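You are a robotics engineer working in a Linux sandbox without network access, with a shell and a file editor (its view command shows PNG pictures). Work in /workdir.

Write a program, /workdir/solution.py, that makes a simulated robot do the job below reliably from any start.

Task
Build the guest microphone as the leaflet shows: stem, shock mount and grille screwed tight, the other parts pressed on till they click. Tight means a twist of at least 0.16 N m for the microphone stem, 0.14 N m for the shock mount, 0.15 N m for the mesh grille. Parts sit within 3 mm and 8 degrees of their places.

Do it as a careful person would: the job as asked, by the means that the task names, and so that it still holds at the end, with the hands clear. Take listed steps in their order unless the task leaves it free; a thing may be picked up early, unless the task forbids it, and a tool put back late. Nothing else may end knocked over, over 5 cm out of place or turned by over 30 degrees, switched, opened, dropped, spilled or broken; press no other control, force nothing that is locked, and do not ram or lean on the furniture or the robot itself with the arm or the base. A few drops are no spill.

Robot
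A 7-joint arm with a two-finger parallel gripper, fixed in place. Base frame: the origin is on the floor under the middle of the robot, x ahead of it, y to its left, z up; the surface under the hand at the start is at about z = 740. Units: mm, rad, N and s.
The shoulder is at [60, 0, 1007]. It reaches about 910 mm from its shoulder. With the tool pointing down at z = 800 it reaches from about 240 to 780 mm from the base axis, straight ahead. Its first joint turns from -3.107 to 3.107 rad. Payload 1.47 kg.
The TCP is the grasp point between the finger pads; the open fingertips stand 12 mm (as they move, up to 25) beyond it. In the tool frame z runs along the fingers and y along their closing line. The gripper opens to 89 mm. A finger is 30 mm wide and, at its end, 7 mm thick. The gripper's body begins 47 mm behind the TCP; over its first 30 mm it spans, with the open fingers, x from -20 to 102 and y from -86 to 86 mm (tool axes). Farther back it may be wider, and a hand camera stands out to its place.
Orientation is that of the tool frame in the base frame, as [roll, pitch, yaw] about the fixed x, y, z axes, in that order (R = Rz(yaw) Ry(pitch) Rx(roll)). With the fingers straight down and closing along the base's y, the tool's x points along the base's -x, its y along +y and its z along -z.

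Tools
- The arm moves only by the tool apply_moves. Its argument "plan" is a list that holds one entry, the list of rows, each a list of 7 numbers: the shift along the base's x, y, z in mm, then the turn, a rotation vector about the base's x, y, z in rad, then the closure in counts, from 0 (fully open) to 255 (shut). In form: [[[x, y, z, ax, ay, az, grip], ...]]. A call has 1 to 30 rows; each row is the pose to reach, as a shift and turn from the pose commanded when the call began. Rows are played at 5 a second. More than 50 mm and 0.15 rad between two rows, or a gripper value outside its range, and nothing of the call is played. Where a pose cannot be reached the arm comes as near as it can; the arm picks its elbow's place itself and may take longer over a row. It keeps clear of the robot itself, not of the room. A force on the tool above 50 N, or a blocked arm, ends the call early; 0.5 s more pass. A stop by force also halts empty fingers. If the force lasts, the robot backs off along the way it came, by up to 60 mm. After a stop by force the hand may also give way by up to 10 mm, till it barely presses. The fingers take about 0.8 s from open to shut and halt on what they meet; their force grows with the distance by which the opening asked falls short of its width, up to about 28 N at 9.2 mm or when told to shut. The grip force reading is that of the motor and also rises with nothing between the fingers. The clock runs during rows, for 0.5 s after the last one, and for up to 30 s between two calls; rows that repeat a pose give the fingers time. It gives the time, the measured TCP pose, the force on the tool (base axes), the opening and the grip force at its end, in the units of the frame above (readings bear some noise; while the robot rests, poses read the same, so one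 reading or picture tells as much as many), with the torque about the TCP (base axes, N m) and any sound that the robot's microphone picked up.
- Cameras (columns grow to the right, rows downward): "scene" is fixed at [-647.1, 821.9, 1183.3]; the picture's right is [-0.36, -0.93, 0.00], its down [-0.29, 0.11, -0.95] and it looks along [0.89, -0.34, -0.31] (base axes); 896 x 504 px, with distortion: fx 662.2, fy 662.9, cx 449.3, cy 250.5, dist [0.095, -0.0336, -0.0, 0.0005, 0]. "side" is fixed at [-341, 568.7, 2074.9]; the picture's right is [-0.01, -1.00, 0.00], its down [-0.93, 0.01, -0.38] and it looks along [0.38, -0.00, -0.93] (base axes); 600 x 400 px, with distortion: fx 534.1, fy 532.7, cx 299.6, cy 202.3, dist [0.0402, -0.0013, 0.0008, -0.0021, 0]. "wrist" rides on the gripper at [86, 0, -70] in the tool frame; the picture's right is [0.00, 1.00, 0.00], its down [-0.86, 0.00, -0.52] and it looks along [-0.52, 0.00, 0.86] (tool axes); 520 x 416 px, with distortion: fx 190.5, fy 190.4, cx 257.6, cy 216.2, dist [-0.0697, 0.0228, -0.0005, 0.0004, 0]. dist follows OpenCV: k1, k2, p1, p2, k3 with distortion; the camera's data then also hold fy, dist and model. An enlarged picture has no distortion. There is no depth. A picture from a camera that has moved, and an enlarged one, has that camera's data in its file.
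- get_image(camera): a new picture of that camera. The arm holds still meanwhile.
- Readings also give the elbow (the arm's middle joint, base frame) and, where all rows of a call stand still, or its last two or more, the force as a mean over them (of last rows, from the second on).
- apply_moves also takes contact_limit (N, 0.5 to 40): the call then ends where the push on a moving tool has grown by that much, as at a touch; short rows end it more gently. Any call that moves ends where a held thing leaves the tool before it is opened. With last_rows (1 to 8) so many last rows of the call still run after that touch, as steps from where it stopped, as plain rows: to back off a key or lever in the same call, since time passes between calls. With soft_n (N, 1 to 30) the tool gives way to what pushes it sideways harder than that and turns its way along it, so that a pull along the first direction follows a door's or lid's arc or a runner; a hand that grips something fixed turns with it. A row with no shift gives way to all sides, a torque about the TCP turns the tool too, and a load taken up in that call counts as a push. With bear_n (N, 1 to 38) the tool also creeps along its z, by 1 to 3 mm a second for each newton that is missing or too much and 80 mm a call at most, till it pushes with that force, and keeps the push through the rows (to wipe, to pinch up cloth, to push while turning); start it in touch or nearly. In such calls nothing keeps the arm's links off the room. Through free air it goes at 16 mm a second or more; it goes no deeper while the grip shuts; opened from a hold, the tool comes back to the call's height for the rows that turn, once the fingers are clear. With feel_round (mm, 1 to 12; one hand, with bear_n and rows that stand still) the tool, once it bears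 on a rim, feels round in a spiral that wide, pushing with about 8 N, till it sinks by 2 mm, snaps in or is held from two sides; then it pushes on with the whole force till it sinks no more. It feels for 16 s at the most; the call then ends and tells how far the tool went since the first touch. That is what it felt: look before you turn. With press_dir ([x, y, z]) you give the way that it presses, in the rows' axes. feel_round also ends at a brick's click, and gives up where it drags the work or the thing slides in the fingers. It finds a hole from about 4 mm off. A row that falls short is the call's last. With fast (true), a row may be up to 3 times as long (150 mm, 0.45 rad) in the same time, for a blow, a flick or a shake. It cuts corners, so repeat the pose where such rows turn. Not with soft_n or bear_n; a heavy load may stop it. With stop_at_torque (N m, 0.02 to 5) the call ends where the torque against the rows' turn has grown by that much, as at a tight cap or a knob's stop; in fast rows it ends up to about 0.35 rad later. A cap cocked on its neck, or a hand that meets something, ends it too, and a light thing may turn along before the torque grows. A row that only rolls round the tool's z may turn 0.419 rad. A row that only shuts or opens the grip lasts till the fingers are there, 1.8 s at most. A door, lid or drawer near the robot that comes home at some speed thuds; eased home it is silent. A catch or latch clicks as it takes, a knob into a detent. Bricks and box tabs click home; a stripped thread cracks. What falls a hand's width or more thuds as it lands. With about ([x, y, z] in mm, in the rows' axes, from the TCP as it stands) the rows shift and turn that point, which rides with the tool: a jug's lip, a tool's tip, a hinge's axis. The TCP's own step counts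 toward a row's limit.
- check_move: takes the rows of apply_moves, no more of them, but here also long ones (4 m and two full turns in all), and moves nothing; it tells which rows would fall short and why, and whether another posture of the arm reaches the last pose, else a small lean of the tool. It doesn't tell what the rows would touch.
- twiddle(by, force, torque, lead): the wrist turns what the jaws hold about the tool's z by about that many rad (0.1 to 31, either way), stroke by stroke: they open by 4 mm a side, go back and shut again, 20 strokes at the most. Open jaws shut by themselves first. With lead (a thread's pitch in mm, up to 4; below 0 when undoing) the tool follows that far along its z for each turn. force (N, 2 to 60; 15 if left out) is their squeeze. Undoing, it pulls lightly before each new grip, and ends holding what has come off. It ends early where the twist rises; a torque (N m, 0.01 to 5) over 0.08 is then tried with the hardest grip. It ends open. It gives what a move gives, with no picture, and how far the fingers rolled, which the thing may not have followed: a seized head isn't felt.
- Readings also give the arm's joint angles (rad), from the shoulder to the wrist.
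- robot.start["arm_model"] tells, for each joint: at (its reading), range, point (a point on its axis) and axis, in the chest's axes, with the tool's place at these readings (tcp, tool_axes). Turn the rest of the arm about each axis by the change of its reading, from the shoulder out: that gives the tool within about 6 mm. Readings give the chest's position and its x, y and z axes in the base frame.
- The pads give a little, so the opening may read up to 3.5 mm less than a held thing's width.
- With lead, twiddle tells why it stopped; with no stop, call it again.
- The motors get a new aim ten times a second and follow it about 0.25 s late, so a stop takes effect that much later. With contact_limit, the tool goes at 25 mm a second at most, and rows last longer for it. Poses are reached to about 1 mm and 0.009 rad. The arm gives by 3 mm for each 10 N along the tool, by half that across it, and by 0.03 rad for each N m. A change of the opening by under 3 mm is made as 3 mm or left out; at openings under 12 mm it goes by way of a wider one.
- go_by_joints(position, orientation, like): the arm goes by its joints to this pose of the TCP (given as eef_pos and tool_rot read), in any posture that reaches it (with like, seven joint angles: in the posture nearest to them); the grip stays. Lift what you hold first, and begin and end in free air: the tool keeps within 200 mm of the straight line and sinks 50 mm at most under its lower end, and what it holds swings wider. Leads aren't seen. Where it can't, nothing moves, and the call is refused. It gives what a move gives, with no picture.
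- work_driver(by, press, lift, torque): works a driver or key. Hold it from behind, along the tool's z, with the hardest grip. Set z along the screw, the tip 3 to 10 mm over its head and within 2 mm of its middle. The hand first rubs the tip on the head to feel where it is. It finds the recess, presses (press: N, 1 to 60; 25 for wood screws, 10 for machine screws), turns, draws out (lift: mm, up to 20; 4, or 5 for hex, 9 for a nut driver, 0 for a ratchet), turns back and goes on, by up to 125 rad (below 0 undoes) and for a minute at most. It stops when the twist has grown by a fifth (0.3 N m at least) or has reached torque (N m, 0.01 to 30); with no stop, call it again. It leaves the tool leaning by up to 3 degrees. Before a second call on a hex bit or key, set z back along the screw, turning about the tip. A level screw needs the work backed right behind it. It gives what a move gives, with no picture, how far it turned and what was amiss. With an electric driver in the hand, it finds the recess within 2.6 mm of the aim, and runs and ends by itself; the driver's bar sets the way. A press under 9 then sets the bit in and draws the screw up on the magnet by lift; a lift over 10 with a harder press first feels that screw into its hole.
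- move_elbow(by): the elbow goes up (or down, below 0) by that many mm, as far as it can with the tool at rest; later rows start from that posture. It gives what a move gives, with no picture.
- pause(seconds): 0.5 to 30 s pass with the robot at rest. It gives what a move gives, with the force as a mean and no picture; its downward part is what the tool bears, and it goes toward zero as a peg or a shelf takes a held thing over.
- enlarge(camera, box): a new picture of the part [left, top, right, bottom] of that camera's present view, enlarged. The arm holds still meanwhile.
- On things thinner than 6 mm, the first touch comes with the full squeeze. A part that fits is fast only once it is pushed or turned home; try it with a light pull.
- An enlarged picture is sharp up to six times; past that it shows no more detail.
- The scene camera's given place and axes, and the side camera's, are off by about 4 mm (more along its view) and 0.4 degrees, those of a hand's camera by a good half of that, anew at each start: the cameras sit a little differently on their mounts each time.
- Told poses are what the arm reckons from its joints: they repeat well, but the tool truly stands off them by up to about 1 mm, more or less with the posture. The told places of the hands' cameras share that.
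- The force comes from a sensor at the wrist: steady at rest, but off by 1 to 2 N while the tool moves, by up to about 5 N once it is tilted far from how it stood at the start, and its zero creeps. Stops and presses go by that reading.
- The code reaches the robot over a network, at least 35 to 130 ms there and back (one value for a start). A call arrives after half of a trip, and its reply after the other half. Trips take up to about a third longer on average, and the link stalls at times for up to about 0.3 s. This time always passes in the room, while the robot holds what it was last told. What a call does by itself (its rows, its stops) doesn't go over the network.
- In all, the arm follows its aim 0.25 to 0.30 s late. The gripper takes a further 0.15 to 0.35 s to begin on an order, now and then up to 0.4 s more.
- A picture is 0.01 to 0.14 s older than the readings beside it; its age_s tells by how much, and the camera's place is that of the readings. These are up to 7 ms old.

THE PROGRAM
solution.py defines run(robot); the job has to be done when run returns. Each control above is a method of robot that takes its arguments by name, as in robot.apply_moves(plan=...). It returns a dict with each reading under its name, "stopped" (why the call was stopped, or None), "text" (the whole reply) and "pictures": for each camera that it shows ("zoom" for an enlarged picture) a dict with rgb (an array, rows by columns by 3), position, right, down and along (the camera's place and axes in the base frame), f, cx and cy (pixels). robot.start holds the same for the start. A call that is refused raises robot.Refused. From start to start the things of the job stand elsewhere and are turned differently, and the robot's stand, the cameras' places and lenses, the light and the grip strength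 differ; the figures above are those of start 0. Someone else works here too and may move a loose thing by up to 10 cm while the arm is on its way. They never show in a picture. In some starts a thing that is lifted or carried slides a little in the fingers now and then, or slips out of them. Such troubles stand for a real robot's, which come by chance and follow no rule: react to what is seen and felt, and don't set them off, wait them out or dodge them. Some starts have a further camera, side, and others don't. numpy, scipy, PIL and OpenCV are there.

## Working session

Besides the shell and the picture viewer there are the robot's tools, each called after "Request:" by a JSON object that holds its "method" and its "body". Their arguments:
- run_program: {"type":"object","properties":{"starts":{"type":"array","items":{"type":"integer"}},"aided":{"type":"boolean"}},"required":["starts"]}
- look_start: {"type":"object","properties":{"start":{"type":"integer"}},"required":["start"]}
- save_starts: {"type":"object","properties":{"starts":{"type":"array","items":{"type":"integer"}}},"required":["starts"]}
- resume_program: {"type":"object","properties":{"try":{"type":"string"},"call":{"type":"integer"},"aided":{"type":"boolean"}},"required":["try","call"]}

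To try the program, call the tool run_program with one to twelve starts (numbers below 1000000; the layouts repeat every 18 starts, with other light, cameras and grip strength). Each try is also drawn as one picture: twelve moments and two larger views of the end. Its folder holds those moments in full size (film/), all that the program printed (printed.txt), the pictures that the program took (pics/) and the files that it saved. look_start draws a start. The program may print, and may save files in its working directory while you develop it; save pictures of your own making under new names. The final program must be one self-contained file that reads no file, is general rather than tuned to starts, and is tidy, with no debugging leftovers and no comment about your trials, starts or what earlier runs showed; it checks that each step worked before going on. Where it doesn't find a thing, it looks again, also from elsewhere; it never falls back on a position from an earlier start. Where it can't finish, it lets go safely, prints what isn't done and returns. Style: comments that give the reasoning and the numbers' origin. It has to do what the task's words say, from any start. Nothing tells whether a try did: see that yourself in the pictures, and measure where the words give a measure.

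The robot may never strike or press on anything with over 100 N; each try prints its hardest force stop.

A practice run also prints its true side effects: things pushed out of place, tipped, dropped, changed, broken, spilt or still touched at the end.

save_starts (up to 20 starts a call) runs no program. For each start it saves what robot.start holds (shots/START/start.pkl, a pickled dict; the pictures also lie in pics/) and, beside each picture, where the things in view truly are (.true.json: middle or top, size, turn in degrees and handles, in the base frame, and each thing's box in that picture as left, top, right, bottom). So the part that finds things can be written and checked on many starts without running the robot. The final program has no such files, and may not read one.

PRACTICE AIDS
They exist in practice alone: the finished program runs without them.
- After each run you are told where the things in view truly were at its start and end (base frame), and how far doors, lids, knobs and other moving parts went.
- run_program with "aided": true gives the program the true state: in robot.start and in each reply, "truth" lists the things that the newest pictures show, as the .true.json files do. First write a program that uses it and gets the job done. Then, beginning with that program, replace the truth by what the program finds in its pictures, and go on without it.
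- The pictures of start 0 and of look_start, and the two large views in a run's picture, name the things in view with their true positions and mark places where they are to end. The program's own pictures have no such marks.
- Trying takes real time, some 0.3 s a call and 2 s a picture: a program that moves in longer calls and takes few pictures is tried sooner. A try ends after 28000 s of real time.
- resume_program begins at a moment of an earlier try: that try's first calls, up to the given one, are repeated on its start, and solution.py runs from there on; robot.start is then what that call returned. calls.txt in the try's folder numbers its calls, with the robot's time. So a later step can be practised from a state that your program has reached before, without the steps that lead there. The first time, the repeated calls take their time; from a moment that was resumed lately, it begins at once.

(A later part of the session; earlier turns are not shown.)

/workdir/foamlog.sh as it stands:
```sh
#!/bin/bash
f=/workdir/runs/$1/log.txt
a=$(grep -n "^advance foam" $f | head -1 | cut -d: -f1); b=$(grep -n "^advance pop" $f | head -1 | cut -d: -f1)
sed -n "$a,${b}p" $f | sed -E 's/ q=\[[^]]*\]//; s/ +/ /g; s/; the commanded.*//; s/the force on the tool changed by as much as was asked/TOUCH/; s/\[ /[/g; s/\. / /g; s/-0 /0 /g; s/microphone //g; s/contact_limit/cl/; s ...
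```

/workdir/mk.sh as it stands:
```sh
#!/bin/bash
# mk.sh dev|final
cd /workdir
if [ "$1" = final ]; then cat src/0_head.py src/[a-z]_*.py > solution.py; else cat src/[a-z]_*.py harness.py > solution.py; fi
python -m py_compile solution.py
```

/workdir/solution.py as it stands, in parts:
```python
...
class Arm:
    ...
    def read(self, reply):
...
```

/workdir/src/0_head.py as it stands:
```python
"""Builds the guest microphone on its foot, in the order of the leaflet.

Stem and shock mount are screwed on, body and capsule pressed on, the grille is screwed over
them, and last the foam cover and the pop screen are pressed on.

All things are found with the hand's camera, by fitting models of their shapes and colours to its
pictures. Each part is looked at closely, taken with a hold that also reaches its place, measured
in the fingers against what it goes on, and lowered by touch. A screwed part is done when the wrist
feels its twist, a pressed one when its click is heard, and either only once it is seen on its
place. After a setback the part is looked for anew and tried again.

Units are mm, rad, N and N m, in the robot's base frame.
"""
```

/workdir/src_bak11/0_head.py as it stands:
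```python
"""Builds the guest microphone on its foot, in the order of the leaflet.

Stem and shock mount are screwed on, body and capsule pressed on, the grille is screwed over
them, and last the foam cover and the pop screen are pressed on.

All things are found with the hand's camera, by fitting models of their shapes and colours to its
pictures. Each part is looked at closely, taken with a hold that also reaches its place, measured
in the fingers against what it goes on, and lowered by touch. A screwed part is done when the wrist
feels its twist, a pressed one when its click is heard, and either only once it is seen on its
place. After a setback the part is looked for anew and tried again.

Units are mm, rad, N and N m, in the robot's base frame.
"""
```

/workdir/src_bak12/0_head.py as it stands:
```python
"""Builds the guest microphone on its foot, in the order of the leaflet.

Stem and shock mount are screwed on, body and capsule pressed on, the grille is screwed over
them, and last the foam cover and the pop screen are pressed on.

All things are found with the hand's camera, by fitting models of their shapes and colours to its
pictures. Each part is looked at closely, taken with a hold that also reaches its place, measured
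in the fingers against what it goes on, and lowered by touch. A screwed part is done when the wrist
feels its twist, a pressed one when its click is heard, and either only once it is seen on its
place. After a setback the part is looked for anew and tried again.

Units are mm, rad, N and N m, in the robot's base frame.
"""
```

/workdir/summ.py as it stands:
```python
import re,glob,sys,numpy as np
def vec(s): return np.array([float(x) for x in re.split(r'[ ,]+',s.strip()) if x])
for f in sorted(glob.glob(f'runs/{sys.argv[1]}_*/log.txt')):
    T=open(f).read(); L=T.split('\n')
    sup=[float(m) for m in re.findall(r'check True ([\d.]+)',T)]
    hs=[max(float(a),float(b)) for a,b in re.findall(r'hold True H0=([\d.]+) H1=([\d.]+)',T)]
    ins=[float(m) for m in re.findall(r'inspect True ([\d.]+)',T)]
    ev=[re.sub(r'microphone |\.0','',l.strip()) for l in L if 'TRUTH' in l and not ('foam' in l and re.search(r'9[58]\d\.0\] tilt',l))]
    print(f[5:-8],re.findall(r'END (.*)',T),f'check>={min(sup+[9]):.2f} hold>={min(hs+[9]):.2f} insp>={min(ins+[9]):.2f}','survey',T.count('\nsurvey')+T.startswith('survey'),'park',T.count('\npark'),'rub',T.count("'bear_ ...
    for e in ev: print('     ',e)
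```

```bash
cd /workdir; for s in 166 168 169 170; do echo == $s; ./foamlog.sh 077_start$s | grep -v "^ check True\|inspect True" | cut -c1-135; done; python summ.py 077 | grep -v TRUTH | cut -c1-150
```

```text
== 166
 approach slant=10 lean=4 hold=[5.73 0 41.73]
 #384 t=656.8 n=7 [0 0 10 0 0 0 111.74] {'cl': 6} -> [291.0, -9.5, 790.1] w=50.4 F=[0.2, -0.3, -0.1] row 5: the held thing left the too
SETBACK in pick: the pads no longer feel it
 hold True H0=0.72 H1=0.75 pic 387 moved [0.13 -0.13 2.14 0.01 0.02 0 ] c=[290.5 -8.9 813.7] tilt=6.6 err=[-0.5 0.1 -1.3] true tilt=9
 hold True H0=0.56 H1=0.64 pic 390 moved [0.22 -0.16 0.18 0.01 0.05 -0.01] c=[474.6 248.2 1041.6] tilt=0.2 err=[-0.4 0.2 -1.4] true til
 hold True H0=0.57 H1=0.61 pic 394 moved [0.15 -0.25 0.12 0.02 0.04 -0.01] c=[463.3 252.2 1008.4] tilt=0.3 err=[-0.7 0.2 -1.6] true til
 #398 t=673.1 n=18 [-0.16 -0.04 -17.27 0 0 0 111.74] {'cl': 2.5} -> [465.4, 253.7, 1009.9] w=50.4 F=[0.4, -0.4, 0.4] row 10: TOUCH
 TRUTH [465.0, 252.0, 995.0] -> [465.0, 252.0, 955.0] tilt 0 at #399
 #407 t=686.4 n=7 [0 0 0 0 0 0 255.] {'bear_n': 6, 'soft_n': 1} -> [464.3, 253.0, 1006.9] w=0.0 F=[-0.4, -1.0, 6.3] snap 
== 168
 approach slant=0 lean=1 hold=[0 0 42.23]
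 hold True H0=0.66 H1=0.66 pic 371 moved [-0.54 0.11 -0.53 -0.01 -0.02 0 ] c=[287.5 300.5 814.2] tilt=1.5 err=[0.5 0.5 -1.8] true tilt=
 hold True H0=0.64 H1=0.65 pic 374 moved [-0.29 0.11 -0.3 -0.01 0.02 0 ] c=[234 510.6 1041.5] tilt=0.5 err=[0 0.6 -1.5] true tilt=1
 hold True H0=0.58 H1=0.58 pic 378 moved [-0.02 -0.13 -0.03 0.01 0.03 0 ] c=[223.6 507.3 1008.3] tilt=0.4 err=[0.6 0.3 -1.7] true tilt=
 #382 t=638.5 n=18 [0.87 -0.01 -17.34 0 0 0 111.74] {'cl': 2.5} -> [222.1, 510.6, 1007.6] w=50.5 F=[-0.3, 0.1, 1.1] row 8: TOUCH
 TRUTH [222.0, 510.0, 996.0] -> [220.0, 520.0, 987.0] tilt 25 at #383
 check False 0.21 pic 388 c=[222.7 508.5 955.1] tilt=0.0 err=[2.7 -12.5 -30.9] true tilt=26
SETBACK in press: it is not to be seen on its place
 approach slant=10 lean=17 hold=[5.73 0 41.73]
 #418 t=689.0 n=7 [-0.74 4.3 9 0 0 0 111.74] {'cl': 6} -> [220.4, 528.4, 1004.8] w=50.8 F=[-1.6, -1.2, 1.1] row 6: the held thing left 
SETBACK in pick: the pads no longer feel it
 hold True H0=0.64 H1=0.67 pic 421 moved [-3.29 -0.26 -3.14 0.02 -0.01 -0.01] c=[216.3 543.1 1029.3] tilt=25.8 err=[0.3 -0.9 -1.7] true
 hold True H0=0.64 H1=0.67 pic 424 moved [0.39 -0.14 0.37 0.02 0.07 -0.01] c=[214.8 500 1041.8] tilt=0.5 err=[0.8 0 -1.2] true tilt=1
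 hold True H0=0.68 H1=0.70 pic 428 moved [-0.03 -0.12 -0.06 0.01 0.05 0 ] c=[223.7 507.4 1008.2] tilt=0.3 err=[0.7 0.4 -1.8] true tilt=
 #432 t=703.9 n=17 [0.37 -0.87 -16.68 0 0 0 111.74] {'cl': 2.5} -> [226.2, 504.4, 1005.4] w=50.5 F=[0.3, -0.2, 0.0] row 9: TOUCH
 TRUTH [224.0, 507.0, 996.0] -> [222.0, 507.0, 955.0] tilt 0 at #433
 #441 t=717.6 n=7 [0 0 0 0 0 0 255.] {'bear_n': 6, 'soft_n': 1} -> [224.0, 507.0, 1007.1] w=0.0 F=[0.5, -1.5, 6.6] snap 
== 169
 approach slant=0 lean=0 hold=[0 0 42.23]
 #383 t=606.9 n=7 [0 0 10 0 0 0 111.74] {'cl': 6} -> [303.1, 351.8, 798.2] w=54.2 F=[0.3, -0.1, -0.9] row 7: the held thing left the to
SETBACK in pick: the pads no longer feel it
 hold True H0=0.38 H1=0.66 pic 386 moved [0.01 -0.18 9.89 0.01 -0.02 0 ] c=[302.8 351.1 815 ] tilt=0.2 err=[-0.2 1.1 0 ] true tilt=0
 hold True H0=0.63 H1=0.63 pic 389 moved [0.05 -0.18 0.05 0.02 0 -0.01] c=[266.6 542.8 1041.3] tilt=0.2 err=[-0.4 1.8 0.3] true tilt=0
 hold True H0=0.59 H1=0.59 pic 393 moved [0.09 -0.11 0.08 0.01 0.01 -0.01] c=[256 542.7 1009.1] tilt=0.3 err=[0 1.7 0.1] true tilt=1
 #397 t=624.1 n=18 [0.01 -0.64 -17.09 0 0 0 111.74] {'cl': 2.5} -> [256.5, 543.9, 1019.6] w=50.4 F=[0.1, -0.3, -0.5] row 6: TOUCH
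 TRUTH [256.0, 542.0, 996.0] -> [257.0, 541.0, 955.0] tilt 0 at #398
 #406 t=637.2 n=7 [0 0 0 0 0 0 255.] {'bear_n': 6, 'soft_n': 1} -> [256.7, 543.4, 1006.8] w=0.0 F=[0.6, 0.0, 5.9] snap 
== 170
 approach slant=0 lean=1 hold=[0 0 42.23]
 hold True H0=0.61 H1=0.63 pic 374 moved [-0.12 -0.15 -0.12 0.01 -0.01 0 ] c=[321.6 267.1 814.3] tilt=0.8 err=[0.6 1.1 -0.7] true tilt=
 hold True H0=0.64 H1=0.66 pic 377 moved [0.19 0.06 0.17 0 0.04 0 ] c=[265.4 477.1 1041.7] tilt=0.4 err=[-0.6 1.1 -0.3] true tilt=1
 hold True H0=0.56 H1=0.58 pic 381 moved [-0.1 -0.08 -0.12 0.01 0.04 -0.01] c=[255.1 472.3 1008.7] tilt=0.2 err=[-0.9 1.3 -0.3] true ti
 #385 t=596.0 n=17 [0.22 -0.06 -16.85 0 0 0 111.74] {'cl': 2.5} -> [255.0, 474.5, 1009.0] w=50.7 F=[-0.1, -0.4, 0.4] row 8: TOUCH
 TRUTH [255.0, 473.0, 996.0] -> [254.0, 476.0, 985.0] tilt 10 at #386
 check False 0.11 pic 391 c=[255.1 474 955.1] tilt=0.0 err=[1.1 -2 -29.9] true tilt=10
SETBACK in press: it is not to be seen on its place
 TRUTH [255.0, 477.0, 981.0] -> [255.0, 474.0, 973.0] tilt 4 at #421
 TRUTH [255.0, 474.0, 973.0] -> [256.0, 473.0, 953.0] tilt 0 at #422
 #422 t=639.5 n=7 [0 0 0 0 0 0 255.] {'bear_n': 26, 'soft_n': 1} -> [257.4, 467.5, 1006.8] w=0.0 F=[-1.4, -4.2, 24.8] snap 
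077_start166 ['calls=448 real=1137 cpu=80'] check>=0.52 hold>=0.50 insp>=1.12 survey 1 park 1 rub 3 spiral 2 cramped 0 false 8 thud 0 slants ['90', '6
077_start167 ['calls=444 real=1026 cpu=76'] check>=0.43 hold>=0.59 insp>=0.81 survey 1 park 1 rub 2 spiral 1 cramped 0 false 7 thud 0 slants ['90', '7
077_start168 ['calls=485 real=1163 cpu=75'] check>=0.37 hold>=0.58 insp>=0.92 survey 1 park 0 rub 1 spiral 1 cramped 0 false 12 thud 0 slants ['65', '
077_start169 ['calls=450 real=1039 cpu=74'] check>=0.45 hold>=0.59 insp>=0.95 survey 1 park 0 rub 3 spiral 2 cramped 0 false 7 thud 0 slants ['78', '0
077_start170 ['calls=464 real=1089 cpu=70'] check>=0.41 hold>=0.58 insp>=1.05 survey 1 park 0 rub 3 spiral 0 cramped 0 false 9 thud 0 slants ['65', '0
077_start171 ['calls=489 real=1172 cpu=117'] check>=0.00 hold>=0.58 insp>=0.84 survey 3 park 0 rub 2 spiral 1 cramped 0 false 12 thud 0 slants ['78', 
077_start176 ['calls=459 real=1013 cpu=87'] check>=0.42 hold>=0.61 insp>=0.92 survey 2 park 0 rub 1 spiral 1 cramped 0 false 8 thud 0 slants ['78', '0
```

```bash
cd /workdir && cp -r src src_bak13 && ./mk.sh final && cp solution.py final_bak13.py && md5sum solution.py && awk 'length>100' solution.py | wc -l && python - <<'E'
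import ast,re
src=open('solution.py').read(); t=ast.parse(src)
names=[n.name for n in ast.walk(t) if isinstance(n,(ast.FunctionDef,ast.ClassDef))]
names+=[x.id for n in t.body if isinstance(n,ast.Assign) for tt in n.targets for x in ast.walk(tt) if isinstance(x,ast.Name)]
names+=[(a.asname or a.name) for n in t.body if isinstance(n,(ast.Import,ast.ImportFrom)) for a in n.names]
print('used once:',[n for n in set(names) if len(re.findall(r'\b'+n+r'\b',src))<2])
E
```

```text
45625e20e23a599edc772fb75e3756a6  solution.py
0
used once: []
```

Request:
{"method": "run_program", "body": {"starts": [313,314,315,316,317,318,319]}}

```text
start 313: the program ran to its end; ended at 794 s after 489 calls; force stops 0; side effects: none; picture: runs/078_start313/film.png
truly, at the start (base frame, mm): microphone stem middle [54.0, 640.0, 759.0], turned -18.0 degrees; shock mount middle [138.0, 675.0, 768.0], turned -45.0 degrees; microphone body middle [126.0, 432.0, 767.0], turned -24.0 degrees; microphone capsule middle [322.0, 463.0, 757.0], turned 2.0 degrees; mesh grille middle [446.0, 374.0, 769.0], turned 105.0 degrees; foam cover middle [303.0, 350.0, 775.0], turned -60.0 degrees; pop screen middle [74.0, 739.0, 857.0], turned -45.0 degrees; green work board middle [209.0, 534.0, 751.0], turned -45.0 degrees; microphone foot middle [237.0, 562.0, 763.0], turned -45.0 degrees
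truly, at the end (base frame, mm): microphone stem middle [258.0, 542.0, 799.0], turned 147.0 degrees; shock mount middle [258.0, 542.0, 846.0], turned -51.0 degrees; microphone body middle [258.0, 542.0, 890.0], turned -65.0 degrees; microphone capsule middle [258.0, 542.0, 940.0], turned 17.0 degrees; mesh grille middle [258.0, 542.0, 945.0], turned 134.0 degrees; foam cover middle [258.0, 542.0, 954.0], turned -44.0 degrees; pop screen middle [204.0, 596.0, 876.0], turned -46.0 degrees; microphone foot middle [238.0, 562.0, 763.0], turned -45.0 degrees; green work board middle [209.0, 534.0, 751.0], turned -45.0 degrees; guest microphone leaflet middle [416.0, 772.0, 873.0], turned -51.0 degrees
foam cover: the fingers closed to 44 mm instead of on it
The microphone is built.

start 314: the program ran to its end; ended at 702 s after 432 calls; force stops 0; side effects: none; picture: runs/078_start314/film.png
truly, at the start (base frame, mm): microphone stem middle [115.0, 496.0, 759.0], turned -102.0 degrees; shock mount middle [185.0, 664.0, 768.0], turned 77.0 degrees; microphone body middle [231.0, 288.0, 767.0], turned 93.0 degrees; microphone capsule middle [194.0, 329.0, 757.0], turned -86.0 degrees; mesh grille middle [425.0, 409.0, 769.0], turned -110.0 degrees; foam cover middle [334.0, 217.0, 775.0], turned 41.0 degrees; pop screen middle [74.0, 668.0, 857.0], turned -45.0 degrees; green work board middle [209.0, 463.0, 751.0], turned -45.0 degrees; microphone foot middle [237.0, 491.0, 763.0], turned -45.0 degrees
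truly, at the end (base frame, mm): microphone stem middle [258.0, 470.0, 799.0], turned 18.0 degrees; shock mount middle [258.0, 470.0, 846.0], turned 78.0 degrees; microphone body middle [258.0, 470.0, 890.0], turned -52.0 degrees; microphone capsule middle [258.0, 470.0, 940.0], turned -94.0 degrees; mesh grille middle [258.0, 470.0, 945.0], turned -89.0 degrees; foam cover middle [258.0, 470.0, 954.0], turned 65.0 degrees; pop screen middle [205.0, 524.0, 876.0], turned -46.0 degrees; microphone foot middle [239.0, 490.0, 763.0], turned -46.0 degrees; green work board middle [209.0, 463.0, 751.0], turned -45.0 degrees; guest microphone leaflet middle [467.0, 710.0, 873.0], turned -32.0 degrees
The microphone is built.

start 315: the program ran to its end; ended at 1044 s after 690 calls; force stops 0; side effects: none; picture: runs/078_start315/film.png
truly, at the start (base frame, mm): microphone stem middle [163.0, 629.0, 759.0], turned 32.0 degrees; shock mount middle [229.0, 709.0, 766.0], turned 174.0 degrees; microphone body middle [324.0, 396.0, 767.0], turned 15.0 degrees; microphone capsule middle [232.0, 294.0, 751.0], turned -44.0 degrees; mesh grille middle [494.0, 392.0, 769.0], turned 177.0 degrees; foam cover middle [350.0, 223.0, 775.0], turned 102.0 degrees; pop screen middle [110.0, 704.0, 857.0], turned -45.0 degrees
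truly, at the end (base frame, mm): microphone stem middle [292.0, 507.0, 799.0], turned -146.0 degrees; shock mount middle [292.0, 507.0, 846.0], turned 27.0 degrees; microphone body middle [292.0, 507.0, 890.0], turned -148.0 degrees; microphone capsule middle [226.0, 287.0, 751.0], turned 14.0 degrees; mesh grille middle [494.0, 392.0, 769.0], turned 177.0 degrees; foam cover middle [350.0, 223.0, 775.0], turned 102.0 degrees; pop screen middle [110.0, 704.0, 857.0], turned -45.0 degrees; green work board middle [244.0, 498.0, 751.0], turned -45.0 degrees; microphone foot middle [272.0, 526.0, 763.0], turned -45.0 degrees
shock mount: it slipped out of the fingers
shock mount: it is nowhere in sight
microphone capsule: it slipped out of the fingers
microphone capsule: the hand can't get at it
microphone capsule: the hand can't get at it
microphone capsule: the hand can't get at it
microphone capsule: the hand can't get at it
microphone capsule: the hand can't get at it
microphone capsule: the hand can't get at it
microphone capsule: the hand can't get at it
microphone capsule: the hand can't get at it
microphone capsule: the hand can't get at it
microphone capsule: the hand can't get at it
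microphone capsule: the hand can't get at it
Stopped: the microphone capsule could not be put on.
Not done: microphone capsule, mesh grille, foam cover, pop screen.

start 316: the program ran to its end; ended at 707 s after 445 calls; force stops 0; side effects: none; picture: runs/078_start316/film.png
truly, at the start (base frame, mm): microphone stem middle [97.0, 563.0, 759.0], turned 114.0 degrees; shock mount middle [-9.0, 609.0, 768.0], turned -39.0 degrees; microphone body middle [392.0, 436.0, 767.0], turned -5.0 degrees; microphone capsule middle [123.0, 417.0, 757.0], turned 109.0 degrees; mesh grille middle [461.0, 264.0, 763.0], turned -180.0 degrees; foam cover middle [277.0, 229.0, 775.0], turned -56.0 degrees; pop screen middle [74.0, 668.0, 857.0], turned -45.0 degrees; green work board middle [209.0, 463.0, 751.0], turned -45.0 degrees; microphone foot middle [237.0, 491.0, 763.0], turned -45.0 degrees
truly, at the end (base frame, mm): microphone stem middle [256.0, 471.0, 799.0], turned -52.0 degrees; shock mount middle [256.0, 471.0, 846.0], turned -62.0 degrees; microphone body middle [256.0, 471.0, 890.0], turned -44.0 degrees; microphone capsule middle [256.0, 471.0, 940.0], turned 90.0 degrees; mesh grille middle [256.0, 471.0, 945.0], turned -148.0 degrees; foam cover middle [256.0, 471.0, 954.0], turned -51.0 degrees; pop screen middle [203.0, 526.0, 876.0], turned -45.0 degrees; microphone foot middle [237.0, 491.0, 763.0], turned -46.0 degrees; green work board middle [209.0, 463.0, 751.0], turned -45.0 degrees; guest microphone leaflet middle [383.0, 700.0, 873.0], turned -37.0 degrees
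The microphone is built.

start 317: the program ran to its end; ended at 682 s after 420 calls; force stops 0; side effects: none; picture: runs/078_start317/film.png
truly, at the start (base frame, mm): microphone stem middle [366.0, 98.0, 759.0], turned 115.0 degrees; shock mount middle [325.0, 308.0, 768.0], turned 18.0 degrees; microphone body middle [438.0, -56.0, 767.0], turned -46.0 degrees; microphone capsule middle [302.0, 102.0, 757.0], turned 140.0 degrees; mesh grille middle [528.0, -114.0, 769.0], turned -18.0 degrees; foam cover middle [400.0, -174.0, 775.0], turned 100.0 degrees; pop screen middle [475.0, 320.0, 857.0], turned -90.0 degrees; microphone foot middle [465.0, 80.0, 763.0], turned -90.0 degrees; green work board middle [425.0, 80.0, 751.0], turned -90.0 degrees; guest microphone leaflet middle [711.0, 100.0, 873.0], turned -79.0 degrees
truly, at the end (base frame, mm): microphone stem middle [465.0, 52.0, 799.0], turned -24.0 degrees; shock mount middle [465.0, 52.0, 846.0], turned -11.0 degrees; microphone body middle [465.0, 52.0, 890.0], turned 112.0 degrees; microphone capsule middle [465.0, 52.0, 940.0], turned 107.0 degrees; mesh grille middle [465.0, 52.0, 945.0], turned 17.0 degrees; foam cover middle [465.0, 52.0, 954.0], turned 120.0 degrees; pop screen middle [465.0, 128.0, 876.0], turned -91.0 degrees; microphone foot middle [465.0, 80.0, 763.0], turned -90.0 degrees; green work board middle [425.0, 80.0, 751.0], turned -90.0 degrees; guest microphone leaflet middle [711.0, 100.0, 873.0], turned -79.0 degrees
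The microphone is built.

start 318: the program ran to its end; ended at 673 s after 427 calls; force stops 0; side effects: none; picture: runs/078_start318/film.png
truly, at the start (base frame, mm): microphone stem middle [89.0, 588.0, 759.0], turned 74.0 degrees; shock mount middle [192.0, 658.0, 768.0], turned 91.0 degrees; microphone body middle [309.0, 368.0, 767.0], turned 144.0 degrees; microphone capsule middle [173.0, 440.0, 757.0], turned -60.0 degrees; mesh grille middle [450.0, 334.0, 769.0], turned 7.0 degrees; foam cover middle [354.0, 281.0, 775.0], turned -67.0 degrees; pop screen middle [110.0, 704.0, 857.0], turned -45.0 degrees; green work board middle [244.0, 499.0, 751.0], turned -45.0 degrees; microphone foot middle [272.0, 527.0, 763.0], turned -45.0 degrees
truly, at the end (base frame, mm): microphone stem middle [293.0, 507.0, 799.0], turned 178.0 degrees; shock mount middle [293.0, 507.0, 846.0], turned 90.0 degrees; microphone body middle [293.0, 507.0, 890.0], turned -48.0 degrees; microphone capsule middle [293.0, 507.0, 940.0], turned -67.0 degrees; mesh grille middle [293.0, 507.0, 945.0], turned 31.0 degrees; foam cover middle [293.0, 507.0, 954.0], turned -48.0 degrees; pop screen middle [239.0, 561.0, 876.0], turned -45.0 degrees; microphone foot middle [273.0, 527.0, 763.0], turned -45.0 degrees; green work board middle [244.0, 499.0, 751.0], turned -45.0 degrees; guest microphone leaflet middle [521.0, 726.0, 873.0], turned -47.0 degrees
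The microphone is built.

start 319: the program ran to its end; ended at 700 s after 462 calls; force stops 0; side effects: none; picture: runs/078_start319/film.png
truly, at the start (base frame, mm): microphone stem middle [78.0, 511.0, 759.0], turned 78.0 degrees; shock mount middle [125.0, 675.0, 768.0], turned -60.0 degrees; microphone body middle [305.0, 390.0, 767.0], turned -25.0 degrees; microphone capsule middle [303.0, 465.0, 757.0], turned -47.0 degrees; mesh grille middle [233.0, 235.0, 767.0], turned 120.0 degrees; foam cover middle [441.0, 424.0, 774.0], turned -128.0 degrees; pop screen middle [39.0, 704.0, 857.0], turned -45.0 degrees; microphone foot middle [202.0, 527.0, 763.0], turned -45.0 degrees; green work board middle [173.0, 499.0, 751.0], turned -45.0 degrees; purple t-shirt middle [654.0, 354.0, 784.0], its own corners (two of the hem, then the upper outer ends) [[582.0, 415.0, 743.0], [674.0, 360.0, 742.0], [506.0, 320.0, 752.0], [647.0, 445.0, 741.0]], the middle of its top edge [709.0, 254.0, 745.0], 12% lying open
truly, at the end (base frame, mm): microphone stem middle [222.0, 506.0, 799.0], turned 55.0 degrees; shock mount middle [222.0, 506.0, 846.0], turned -64.0 degrees; microphone body middle [222.0, 506.0, 890.0], turned -12.0 degrees; microphone capsule middle [222.0, 506.0, 940.0], turned -29.0 degrees; mesh grille middle [222.0, 506.0, 945.0], turned 145.0 degrees; foam cover middle [222.0, 506.0, 954.0], turned -109.0 degrees; pop screen middle [169.0, 560.0, 876.0], turned -45.0 degrees; microphone foot middle [203.0, 526.0, 763.0], turned -46.0 degrees; green work board middle [174.0, 498.0, 751.0], turned -45.0 degrees; guest microphone leaflet middle [380.0, 784.0, 873.0], turned -57.0 degrees
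microphone stem: it slipped out of the fingers
mesh grille: the pads no longer feel it
The microphone is built.
```

```bash
cd /workdir && ls runs | tail -12 && cat runs/078_start315/printed.txt && wc -l runs/078_start315/calls.txt && ls runs/078_start315 runs/078_start315/film && ls runs/078_start315/pics | wc -l
```

```text
077_start168
077_start169
077_start170
077_start171
077_start176
078_start313
078_start314
078_start315
078_start316
078_start317
078_start318
078_start319
shock mount: it slipped out of the fingers
shock mount: it is nowhere in sight
microphone capsule: it slipped out of the fingers
microphone capsule: the hand can't get at it
microphone capsule: the hand can't get at it
microphone capsule: the hand can't get at it
microphone capsule: the hand can't get at it
microphone capsule: the hand can't get at it
microphone capsule: the hand can't get at it
microphone capsule: the hand can't get at it
microphone capsule: the hand can't get at it
microphone capsule: the hand can't get at it
microphone capsule: the hand can't get at it
microphone capsule: the hand can't get at it
Stopped: the microphone capsule could not be put on.
Not done: microphone capsule, mesh grille, foam cover, pop screen.
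690 runs/078_start315/calls.txt
runs/078_start315:
calls.txt
film
film.png
pics
printed.txt
solution.py

runs/078_start315/film:
00_0s.png
01_37s.png
02_94s.png
03_119s.png
04_169s.png
05_217s.png
06_312s.png
07_406s.png
08_592s.png
09_730s.png
10_964s.png
11_1044s.png
412
```

```bash
cd /workdir && cat src/f_job.py
```

```text
# ----------------------------------------------------------------------------------------------
# The job
# ----------------------------------------------------------------------------------------------

STANDOFF = 70.0  # the hand stops this far back from a grip, to look once more
HOVER = 45.0  # from this far over its entry, a held part does not hide what it goes on
ROLL_LIMIT = 2.7  # strokes stay 0.35 rad short of the last joint's stops
TURNS = 3  # of each thread
# Angles between the fingers and a part's axis, the handiest first. Over 0 the camera is towards
# the part's top; at 65 a lying part is taken with little lean, and stood up with the hand clear.
SLANTS = np.radians([0, -10, -20, -30, 15, 30, 40, 65, 78, 90, -90, 102, -102, 115, 140, 155])


def holds_of(part):
    """Poses that the part may have in the tool frame, each with the width between the pads."""
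    for width, waist, spins, reaches in part.grips:
        for slant, reach, higher, spin in product(SLANTS, reaches, (0, 4), spins):
            hold = (pose(UP * (tip_reach(width) - reach)) @ turned(EY, np.pi - slant)
                    @ pose(-UP * (waist + higher)) @ turned(UP, np.pi * spin))
            if part.shape.distance(hold, hand_points(width + 3), 5).min() > 0.5:
                yield hold, width


def alike(part, frame):
    """The poses in which the part looks as it does in this one."""
    if not part.round:
        return frame[None]
    level = np.cross(UP, axis_of(frame)) @ frame[:3, :3]  # as y lies in a grip from above
    return frame @ turned(UP, np.arctan2(level[1], level[0]) + full_circle(32))


def backed(tools, distances):
    """Each tool pose, drawn back along its fingers by each of the distances."""
    return tools[:, None] @ pose(-np.outer(distances, UP))


def raised(tools, heights):
    return shifted(tools[:, None], np.outer(heights, UP))


def open_hand(width, gap):
    """The hand opened round a width, as far forward as its tips come when they shut on it."""
    opening = width + 2 * gap
    return hand_points(opening) + UP * max(0, tip_reach(width) - tip_reach(opening))


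class Builder:
    def __init__(self, robot):
        self.room = Room()
        self.arm = Arm(robot, self.room)
        self.eyes = Eyes(robot, self.arm, self.room)
        self.tries = 0  # to put the part on with the present grip
        self.uses = Counter()  # of each hold, on the present part

    # Planning

    def grip_paths(self, part, hold, width, gap):
        """Ways down to the part for this hold, each ending with the lift."""
        tools = alike(part, part.pose) @ inv(hold)
        paths = np.concatenate([backed(tools, (STANDOFF, 40, 15, 0)), raised(tools, [STANDOFF])], 1)
        lean = np.pi - tilt_of(tools)
        return self.arm.ranked(paths[lean < 0.9], open_hand(width, gap), gap - 2,
                               merits=-20 * lean[lean < 0.9])

    def seat_paths(self, part, hold, width, spare=2.0):
        """Ways down to the part's place for this hold, each ending with the retreat. Before the
        grip they are planned with room to spare, since the true hold will differ a little."""
        tools = alike(part, self.room.home(part)) @ pose(UP * (part.rest - spare)) @ inv(hold)
        # The way begins 12 mm aside, lest the rings of what is built be taken for the part's own.
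        paths = np.concatenate([raised(tools @ pose(EY * 12), [part.entry - part.rest + HOVER]),
                                raised(tools, (20, 0)), backed(tools, (30, STANDOFF))], 1)
        return self.arm.ranked(paths, open_hand(width, 5), 1.0 + spare, ignore=[part])

    def parking_paths(self, part, hold, width):
        """Ways to set the part down on free board: upright if the hold allows that, else lying
        with its top away from the robot, which is how it is best taken up again."""
        room = self.room

        def paths_to(poses, merits):
            tools = poses.reshape(-1, 4, 4) @ inv(hold)
            paths = np.concatenate([raised(tools, (STANDOFF, 30, 0)), backed(tools, [STANDOFF])], 1)
            return self.arm.ranked(paths, open_hand(width, 5), 6, ignore=[part], merits=merits)

        def paths_to_spots(turns):
            poses = room.settled(part.shape, outward[:, None] @ stances(part.shape, turns))
            return paths_to(poses, np.repeat(merits[best], poses.shape[1]))

        spots = carry(room.board.pose, grid(np.arange(-240, 241, 40), np.arange(-80, 81, 40), [25]))
        air = room.distance(spots, ignore=[part], horizon=80)
        reach = length(spots[:, :2] - self.arm.kinematics.points[0, :2])
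        merits = air.clip(0, 80) / 2 - np.abs(reach - 480) / 10
        best = [index for index in np.argsort(-merits) if air[index] > part.shape.radius + 8][:12]
        outward = pose(spots[best], np.outer(np.arctan2(spots[best, 1], spots[best, 0]), UP))
        if part.round:
            upright = paths_to_spots(turned(UP, full_circle(16)))
        else:  # the pop screen stands only in its holder
            upright = paths_to(room.holder.pose, 0)
        lying = turned(UP, np.linspace(-1.5, 1.5, 7)) @ turned(EY, np.pi / 2)
        return upright if len(upright) else paths_to_spots(lying[:, None] @ turned(UP, [0, np.pi]))

    def approach(self, part):
        """Opens the hand and brings it before the part, with the handiest hold that can put the
        part on, or else with one that can set it down better. A hold that has twice come to
        nothing is passed over. Gives the grip's pose, the hold and its width."""
        arm = self.arm
        holds = [(hold, width) for hold, width in holds_of(part) if self.uses[hold.tobytes()] < 2]
        # The fingers keep 8 mm from its sides, or as little as 3 where its neighbours crowd it.
        aims = [*product([self.seat_paths], (8, 4.5)), *product([self.parking_paths], (8, 4.5, 3))]
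        for (onward, gap), (hold, width) in product(aims, holds):
            paths = self.grip_paths(part, hold, width, gap)
            if len(paths) and len(onward(part, hold, width)):
                arm.set_opening(width + 2 * gap)
                path = arm.go_to_first(paths)
                if path is not None:
                    return path[3], hold, width
        raise Setback("the hand can't get at it")

    # Taking and leaving

    def pick(self, part):
        arm, eyes = self.arm, self.eyes
        grip, hold, width = self.approach(part)
        part.pose = grip @ hold
        if not eyes.check(part, eyes.look_at(part), (0.7, 0.7, 0.2, 0.005, 0.005, 0.01)):
            raise Setback("it is no longer where it was")
        grip = part.pose @ inv(hold)
        arm.slide(grip @ pose(-UP * (STANDOFF - 10)))
        arm.feel(grip @ pose(-UP * 6))
        if length(place_of(arm.tool) - place_of(grip)) > 9:
            eyes.in_doubt = True
            raise Setback("the fingers touched something on the way down")
        arm.feel(grip, pace=2.5)
        arm.held_width = width
        arm.set_opening(part.squeeze)
        if not (part.squeeze or width) - 5 < arm.opening < width + 2.5:  # pads give by 3.5 mm
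            raise Setback(f"the fingers closed to {arm.opening:.0f} mm instead of on it")
        # The pads have centred it, but along them it is where it was seen.
        off = step_between(hold, inv(arm.tool) @ part.pose) * (1, 0, 1, 0, 1, 0)
        arm.take_hold(part, stepped(hold, off))
        arm.clicked, self.tries = False, 0
        self.uses[hold.tobytes()] += 1
        if not self.lift(self.way_in(part)):
            raise Setback("it did not come up with the fingers")

    def way_in(self, part):
        """The shift that brings the held part in from the board's edge as it rises, as far as
        there is room. It is carried over the board, since the table ends close beside that."""
        arm = self.arm
        for shift in np.outer((1, 0.6, 0.3), self.room.inward(part.centre)):
            steps = np.r_[np.linspace(UP * 10, UP * 40 + shift, 6)[1:], [UP * 110 + shift]]
            if len(arm.ranked(shifted(arm.tool, steps)[None], arm.moving_points(), 12)):
                return shift
        return 0

    def lift(self, shift=0):
        """Raises the held part by 40 mm, pulling only lightly; tells whether it came. From its
        place, where it may sit askew, it comes off along its axis."""
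        arm, start, part = self.arm, self.arm.tool, self.arm.held
        way = axis_of(part.pose) if self.room.near_home(part) and tilt_of(part.pose) < 0.6 else UP
        if (arm.feel(shifted(start, way * 10), pace=1.5, force=6)
                or arm.feel(shifted(start, way * 40 + shift), force=8)):
            return False
        # The opening tells whether a hard part is still there, but not whether the foam is.
        return not part.squeeze or self.eyes.check_hold([self.eyes.look_at(part)])

    def let_go(self):
        """Opens the fingers by 5 mm a side and draws them back along their length."""
        self.arm.release(5)
        self.arm.slide(self.arm.tool @ pose(-UP * STANDOFF))

    def park(self, part):
        """Sets the held part down on the board."""
        arm = self.arm
        path = arm.go_to_first(self.parking_paths(part, arm.hold, arm.held_width))
        if path is None:
            raise Setback("there is no room to set it down")
        place = path[2] @ arm.hold
        self.eyes.check_hold([self.eyes.look_at(part)])
        tool = place @ inv(arm.hold)
        arm.slide(shifted(tool, UP * (STANDOFF - 10)))
        if not arm.feel(shifted(tool, UP * 8)):
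            arm.feel(shifted(tool, -UP * 6), pace=1.5)
        if not part.round and tilt_of(place) < 0.5 and self.above(tool) > part.entry / 2:
            self.hop(part, tool)  # it has missed the holder's slot
        self.let_go()

    # Putting a part on

    def sight_seat(self, part, whole_foot):
        """Measures, in the same pictures, the held part and what it is to go on. Gives the tool's
        pose in which the part is home."""
        room, eyes = self.room, self.eyes
        ends = np.stack([place_of(room.home(part)) + UP * part.entry, place_of(part.pose)])
        close = eyes.zoom(ends.mean(0), length(ends[1] - ends[0]) / 3 + 32)
        if not eyes.check_hold([close, eyes.look_at(part)]):
            raise Setback("it does not sit in the fingers as it was taken")
        if whole_foot:
            if not eyes.check(room.foot, eyes.look_at(room.foot), 2 * LEVEL_SPREAD, if_hidden=True):
                eyes.in_doubt = True
                raise Setback("the foot is no longer where it was")
            room.place_foot(room.foot.pose)
        # The nearest edges tell best where the mouth is: from the bottom up, shift the foot to
        # agree with each thing on it.
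        for below in map(copy, [room.foot, *(room.built if part.round else [])][-3:]):
            before = place_of(below.pose)
            eyes.check(below, close, (2, 2, 0, 0, 0, 0))
            room.place_foot(shifted(room.foot.pose, place_of(below.pose) - before))
        homes = alike(part, room.home(part))
        home = homes[np.argmin(length(step_between(part.pose, homes)[:, 3:]))]
        return home @ inv(self.arm.hold)

    def above(self, tool):
        """How far the hand is over this pose."""
        return self.arm.tool[2, 3] - tool[2, 3]

    def insert(self, part):
        """Lowers the held part onto its stud or into its socket, as far as it goes by itself."""
        arm = self.arm
        self.tries += 1
        path = arm.go_to_first(self.seat_paths(part, arm.hold, arm.held_width, 0))
        if path is None:
            raise Setback("there is no way to its place")
        for height, whole_foot in ((12, True), (3, False)):
            tool = self.sight_seat(part, whole_foot)
            change = step_between(path[2], tool)
            if length(change[:2]) > 15 or length(change[3:]) > 0.2:  # more than the plan allows for
                raise Setback("it has shifted in the fingers")
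            if arm.feel(shifted(tool, UP * (part.entry + height)), force=6):
                raise Setback("it touched something on the way down")
        arm.slide(shifted(tool, UP * (part.entry + 3)))  # once more, to take up the arm's play
        if part.squeeze:
            # Squeezed, the foam binds on the grille's dome; let go, it slides down by itself.
            with suppress(Slipped):
                arm.feel(shifted(tool, UP * (part.entry - 14)), pace=1.0, force=2.5)
            self.let_go()
            part.pose = shifted(self.room.home(part), UP * part.rest)
        elif not (self.lower(part, tool) or (self.rub if part.round else self.hop)(part, tool)):
            raise Setback("it did not go on")

    def lower(self, part, tool):
        """Lowers the part towards the tool's pose till it touches; tells whether it went in."""
        if not self.arm.feel(shifted(tool, -UP * 4), pace=1.5):
            self.eyes.in_doubt = True
            raise Setback("it met nothing where its place was")
        return self.above(tool) < part.rest + 2.5  # rims lie 4.5 mm or more over the rest

    def rub(self, part, tool):
        """Searches on from a rim; tells whether the part went in. Mostly it hangs on the mouth's
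        chamfer, where a yielding push is enough and a spiral would only drag the foot about."""
        arm, rim = self.arm, self.above(tool)
        for force, manner in ((4, {"soft_n": 1}), (8, {"feel_round": 4})):
            arm.bear(force, 7, **manner)
            height = self.above(tool)
            arm.relax(force)
            if height < part.rest + (4.5 if rim - height > 2.5 else 2.5):
                arm.feel(shifted(arm.tool, UP * (height - self.above(tool))), pace=1.5)
                return True
        return False

    def hop(self, part, tool):
        """Rubbing would swing the pop screen in the fingers, so it hops from spot to spot of a
        spiral. They lie 1 mm apart, for a slot with 0.5 mm to spare on each side."""
        rim = self.above(tool)
        for count in range(1, 16):
            aim = shifted(tool, turned(UP, 2.4 * count)[:3, 0] * 0.55 * np.sqrt(count))
            self.arm.slide(shifted(aim, UP * (rim + 2)))
            if self.lower(part, aim) or rim - self.above(tool) > part.entry / 2:
                return True
        return False

    def is_on(self, part):
        """Whether the part is on its place, fast or not. Its height is seen to about 3 mm. The
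        foam may hang askew on the grille; a touch from above then lets it drop."""
        off = place_of(part.pose) - place_of(self.room.home(part))
        aside, highest, tilt = (6, part.entry, 0.3) if part.squeeze else (4, part.rest + 3.5, 0.14)
        return length(off[:2]) < aside and -5 < off[2] < highest and tilt_of(part.pose) < tilt

    def confirm(self, part):
        seen = self.eyes.check(part, self.eyes.look_at(part), (0.7, 0.7, 1.5, 0.01, 0.01, 0.01))
        if not (seen and self.is_on(part)):
            self.eyes.in_doubt |= not part.squeeze  # the work on it may have shifted the foot
            raise Setback("it is not to be seen on its place")

    def come_over(self, part, opening, tips):
        """Brings the fingers over a part that is on its place, along its axis, and checks that it
        is there. Gives the tool's pose with the fingertips at a height over its underside."""
        arm = self.arm
        place = place_of(part.pose) + UP * (tips + tip_reach(opening))
        tools = pose(place, np.outer(full_circle(16), UP)) @ HAND_DOWN
        arm.set_opening(opening)
        path = arm.go_to_first(
            arm.ranked(raised(tools, (STANDOFF, 30, 0)), hand_points(opening), 2, ignore=[part]))
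        if path is None:
            raise Setback("the hand can't get over it")
        before = place_of(part.pose)
        self.confirm(part)
        return shifted(path[-1], (place_of(part.pose) - before) * (1, 1, 0))

    # Making it fast

    def free_roll(self, part, width):
        """The widest range of the last joint through which the hand can roll where it is."""
        arm = self.arm
        angles = np.linspace(-ROLL_LIMIT, ROLL_LIMIT, 37)
        tools = arm.tool @ turned(UP, angles - arm.joints[6])
        joints = np.tile(arm.joints, (len(angles), 1))
        free = arm.gaps(tools, joints, hand_points(width + 10), [part])[0].min(1) > 2
        here = np.argmin(np.abs(angles - arm.joints[6]))
        run = angles[free & (np.cumsum(~free) == np.cumsum(~free)[here])]
        if len(run) < 6:
            raise Setback("there is no room to turn it")
        return run[0], run[-1]

    def roll(self, angle, pace, lead=0.0, **options):
        """Rolls the hand clockwise, following a thread down; tells whether a stop ended that."""
        count = int(np.ceil(abs(angle) / pace))
        angles = np.arange(1, count + 1) / count * angle
        return self.arm.play(np.outer(angles, [0, 0, -lead / (2 * np.pi), 0, 0, -1]), **options)

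    def screw(self, part):
        """Turns the part home, stroke by stroke, and on till the twist is well over the mark."""
        arm, width, tips = self.arm, part.grips[0].width, part.grips[0].waist - 12
        if arm.held and tilt_of(arm.hold) > np.pi - 0.1:
            arm.held = None
        else:
            if arm.held:
                self.let_go()
            if arm.feel(self.come_over(part, width + 12, tips + 1)):
                raise Setback("the fingers touched something on the way down")
        first, last = self.free_roll(part, width)
        axis, arm.held_width = place_of(arm.tool) * (1, 1, 0), width
        turned_by, creep, twists = 0.0, 0, [0.0]
        while turned_by < 2 * np.pi * (TURNS + 2):
            arm.set_opening(width + 10)
            while arm.joints[6] > first + 0.15:
                self.roll(max(first - arm.joints[6], -2.9), 0.4)
            left = max(0, TURNS - turned_by / (2 * np.pi)) * part.lead
            height = self.room.home(part)[2, 3] + left + tips + tip_reach(width)
            arm.slide(pose(axis + UP * height, UP * (heading_of(arm.tool) + np.pi)) @ HAND_DOWN)
            unloaded = arm.reply["moment"][2]
            arm.set_opening(0)
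            if abs(arm.opening - width) > 4:
                raise Setback("it is not between the fingers")
            while arm.joints[6] < last - 0.1:
                start, heading = arm.joints[6], heading_of(arm.tool)
                if creep:  # the twist rises over a third of a radian, up to a hard stop
                    self.roll(0.035, 1, part.lead)
                    creep -= 1
                elif self.roll(min(last - start, 2.9), 0.4 if turned_by < 13 else 0.1, part.lead,
                               stop_at_torque=0.08):
                    creep = 8
                turned_by += wrapped(heading - heading_of(arm.tool))
                twists.append(arm.reply["moment"][2] - unloaded)
                if twists[-1] > 0.07:
                    creep = 4
                # Readings scatter by about 0.02 N m, hence two of them and a third to spare.
                if min(twists[-2:]) > 1.35 * part.twist or twists[-1] > 2.5 * part.twist:
                    self.let_go()
                    return
        raise Setback("it turns without getting tight")

    def bear_down(self, travel):
        """Presses ever harder, up to the most that a push fit needs, till the part clicks or the
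        hand has sunk by the travel."""
        arm, top = self.arm, self.arm.tool[2, 3]
        for force in (6, 11, 16, 21, 26, 31):
            arm.bear(force, 7, soft_n=1)
            if arm.clicked or top - arm.tool[2, 3] > travel:
                break
        arm.relax(force)

    def press(self, part):
        """Presses the part home: in the grip or, if it slides in that, with the fingertips."""
        arm = self.arm
        if arm.held:
            arm.held = None
            self.bear_down(part.rest + 1)
            self.let_go()
        if not arm.clicked:
            tool = self.come_over(part, part.pin, part.crown)
            depth = part.pose[2, 3] - self.room.home(part)[2, 3]
            if not arm.feel(shifted(tool, UP * 6)):
                arm.feel(shifted(tool, -UP * (depth + 5)), pace=1.5)
            self.bear_down(depth + 8)
            arm.slide(shifted(arm.tool, UP * STANDOFF))
        if not arm.clicked:
            raise Setback("it did not click")

    # The whole

    def advance(self, part):
        """Takes the part as far as it can be taken in one go; tells whether it is home."""
        arm = self.arm
        if self.eyes.in_doubt:
            self.eyes.survey()
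        if not arm.held:
            self.eyes.locate(part)
            if not self.is_on(part):
                self.pick(part)
        if arm.held:
            if self.tries >= 2 or not len(self.seat_paths(part, arm.hold, arm.held_width, 0)):
                self.park(part)
                return False
            self.insert(part)
        if part.twist:
            self.screw(part)
        else:
            self.press(part)
        part.pose = self.room.home(part)
        self.confirm(part)
        return True

    def back_off(self):
        """Gets clear after a setback: with the part, unless that is gone or caught."""
        arm = self.arm
        with suppress(Setback):
            if arm.held and self.lift():
                return
            arm.release(6)
            arm.feel(arm.tool @ pose(-UP * 45), force=10)

    def retire(self):
        """Sets down what is still held, and takes the hand clear."""
        for _ in range(3):
            with suppress(Setback):
                if self.arm.held:
                    self.park(self.arm.held)
                self.arm.feel(shifted(self.arm.tool, UP * 40), force=10)
                return

    def install(self, part):
        self.arm.clicked = False
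        self.uses.clear()
        for attempt in range(12):
            self.eyes.in_doubt |= attempt % 4 == 3 and not self.arm.held
            try:
                if self.advance(part):
                    self.room.built.append(part)
                    self.room.place_foot(self.room.foot.pose)
                    return
            except Setback as setback:
                print(f"{part.name}: {setback}")
                self.back_off()
        raise Setback(f"the {part.name} could not be put on")


def run(robot):
    builder = Builder(robot)
    try:
        for part in builder.room.parts:
            builder.install(part)
    except Setback as setback:
        print(f"Stopped: {setback}.")
    builder.retire()
    missing = [part.name for part in builder.room.parts if part not in builder.room.built]
    print(f"Not done: {', '.join(missing)}." if missing else "The microphone is built.")
```

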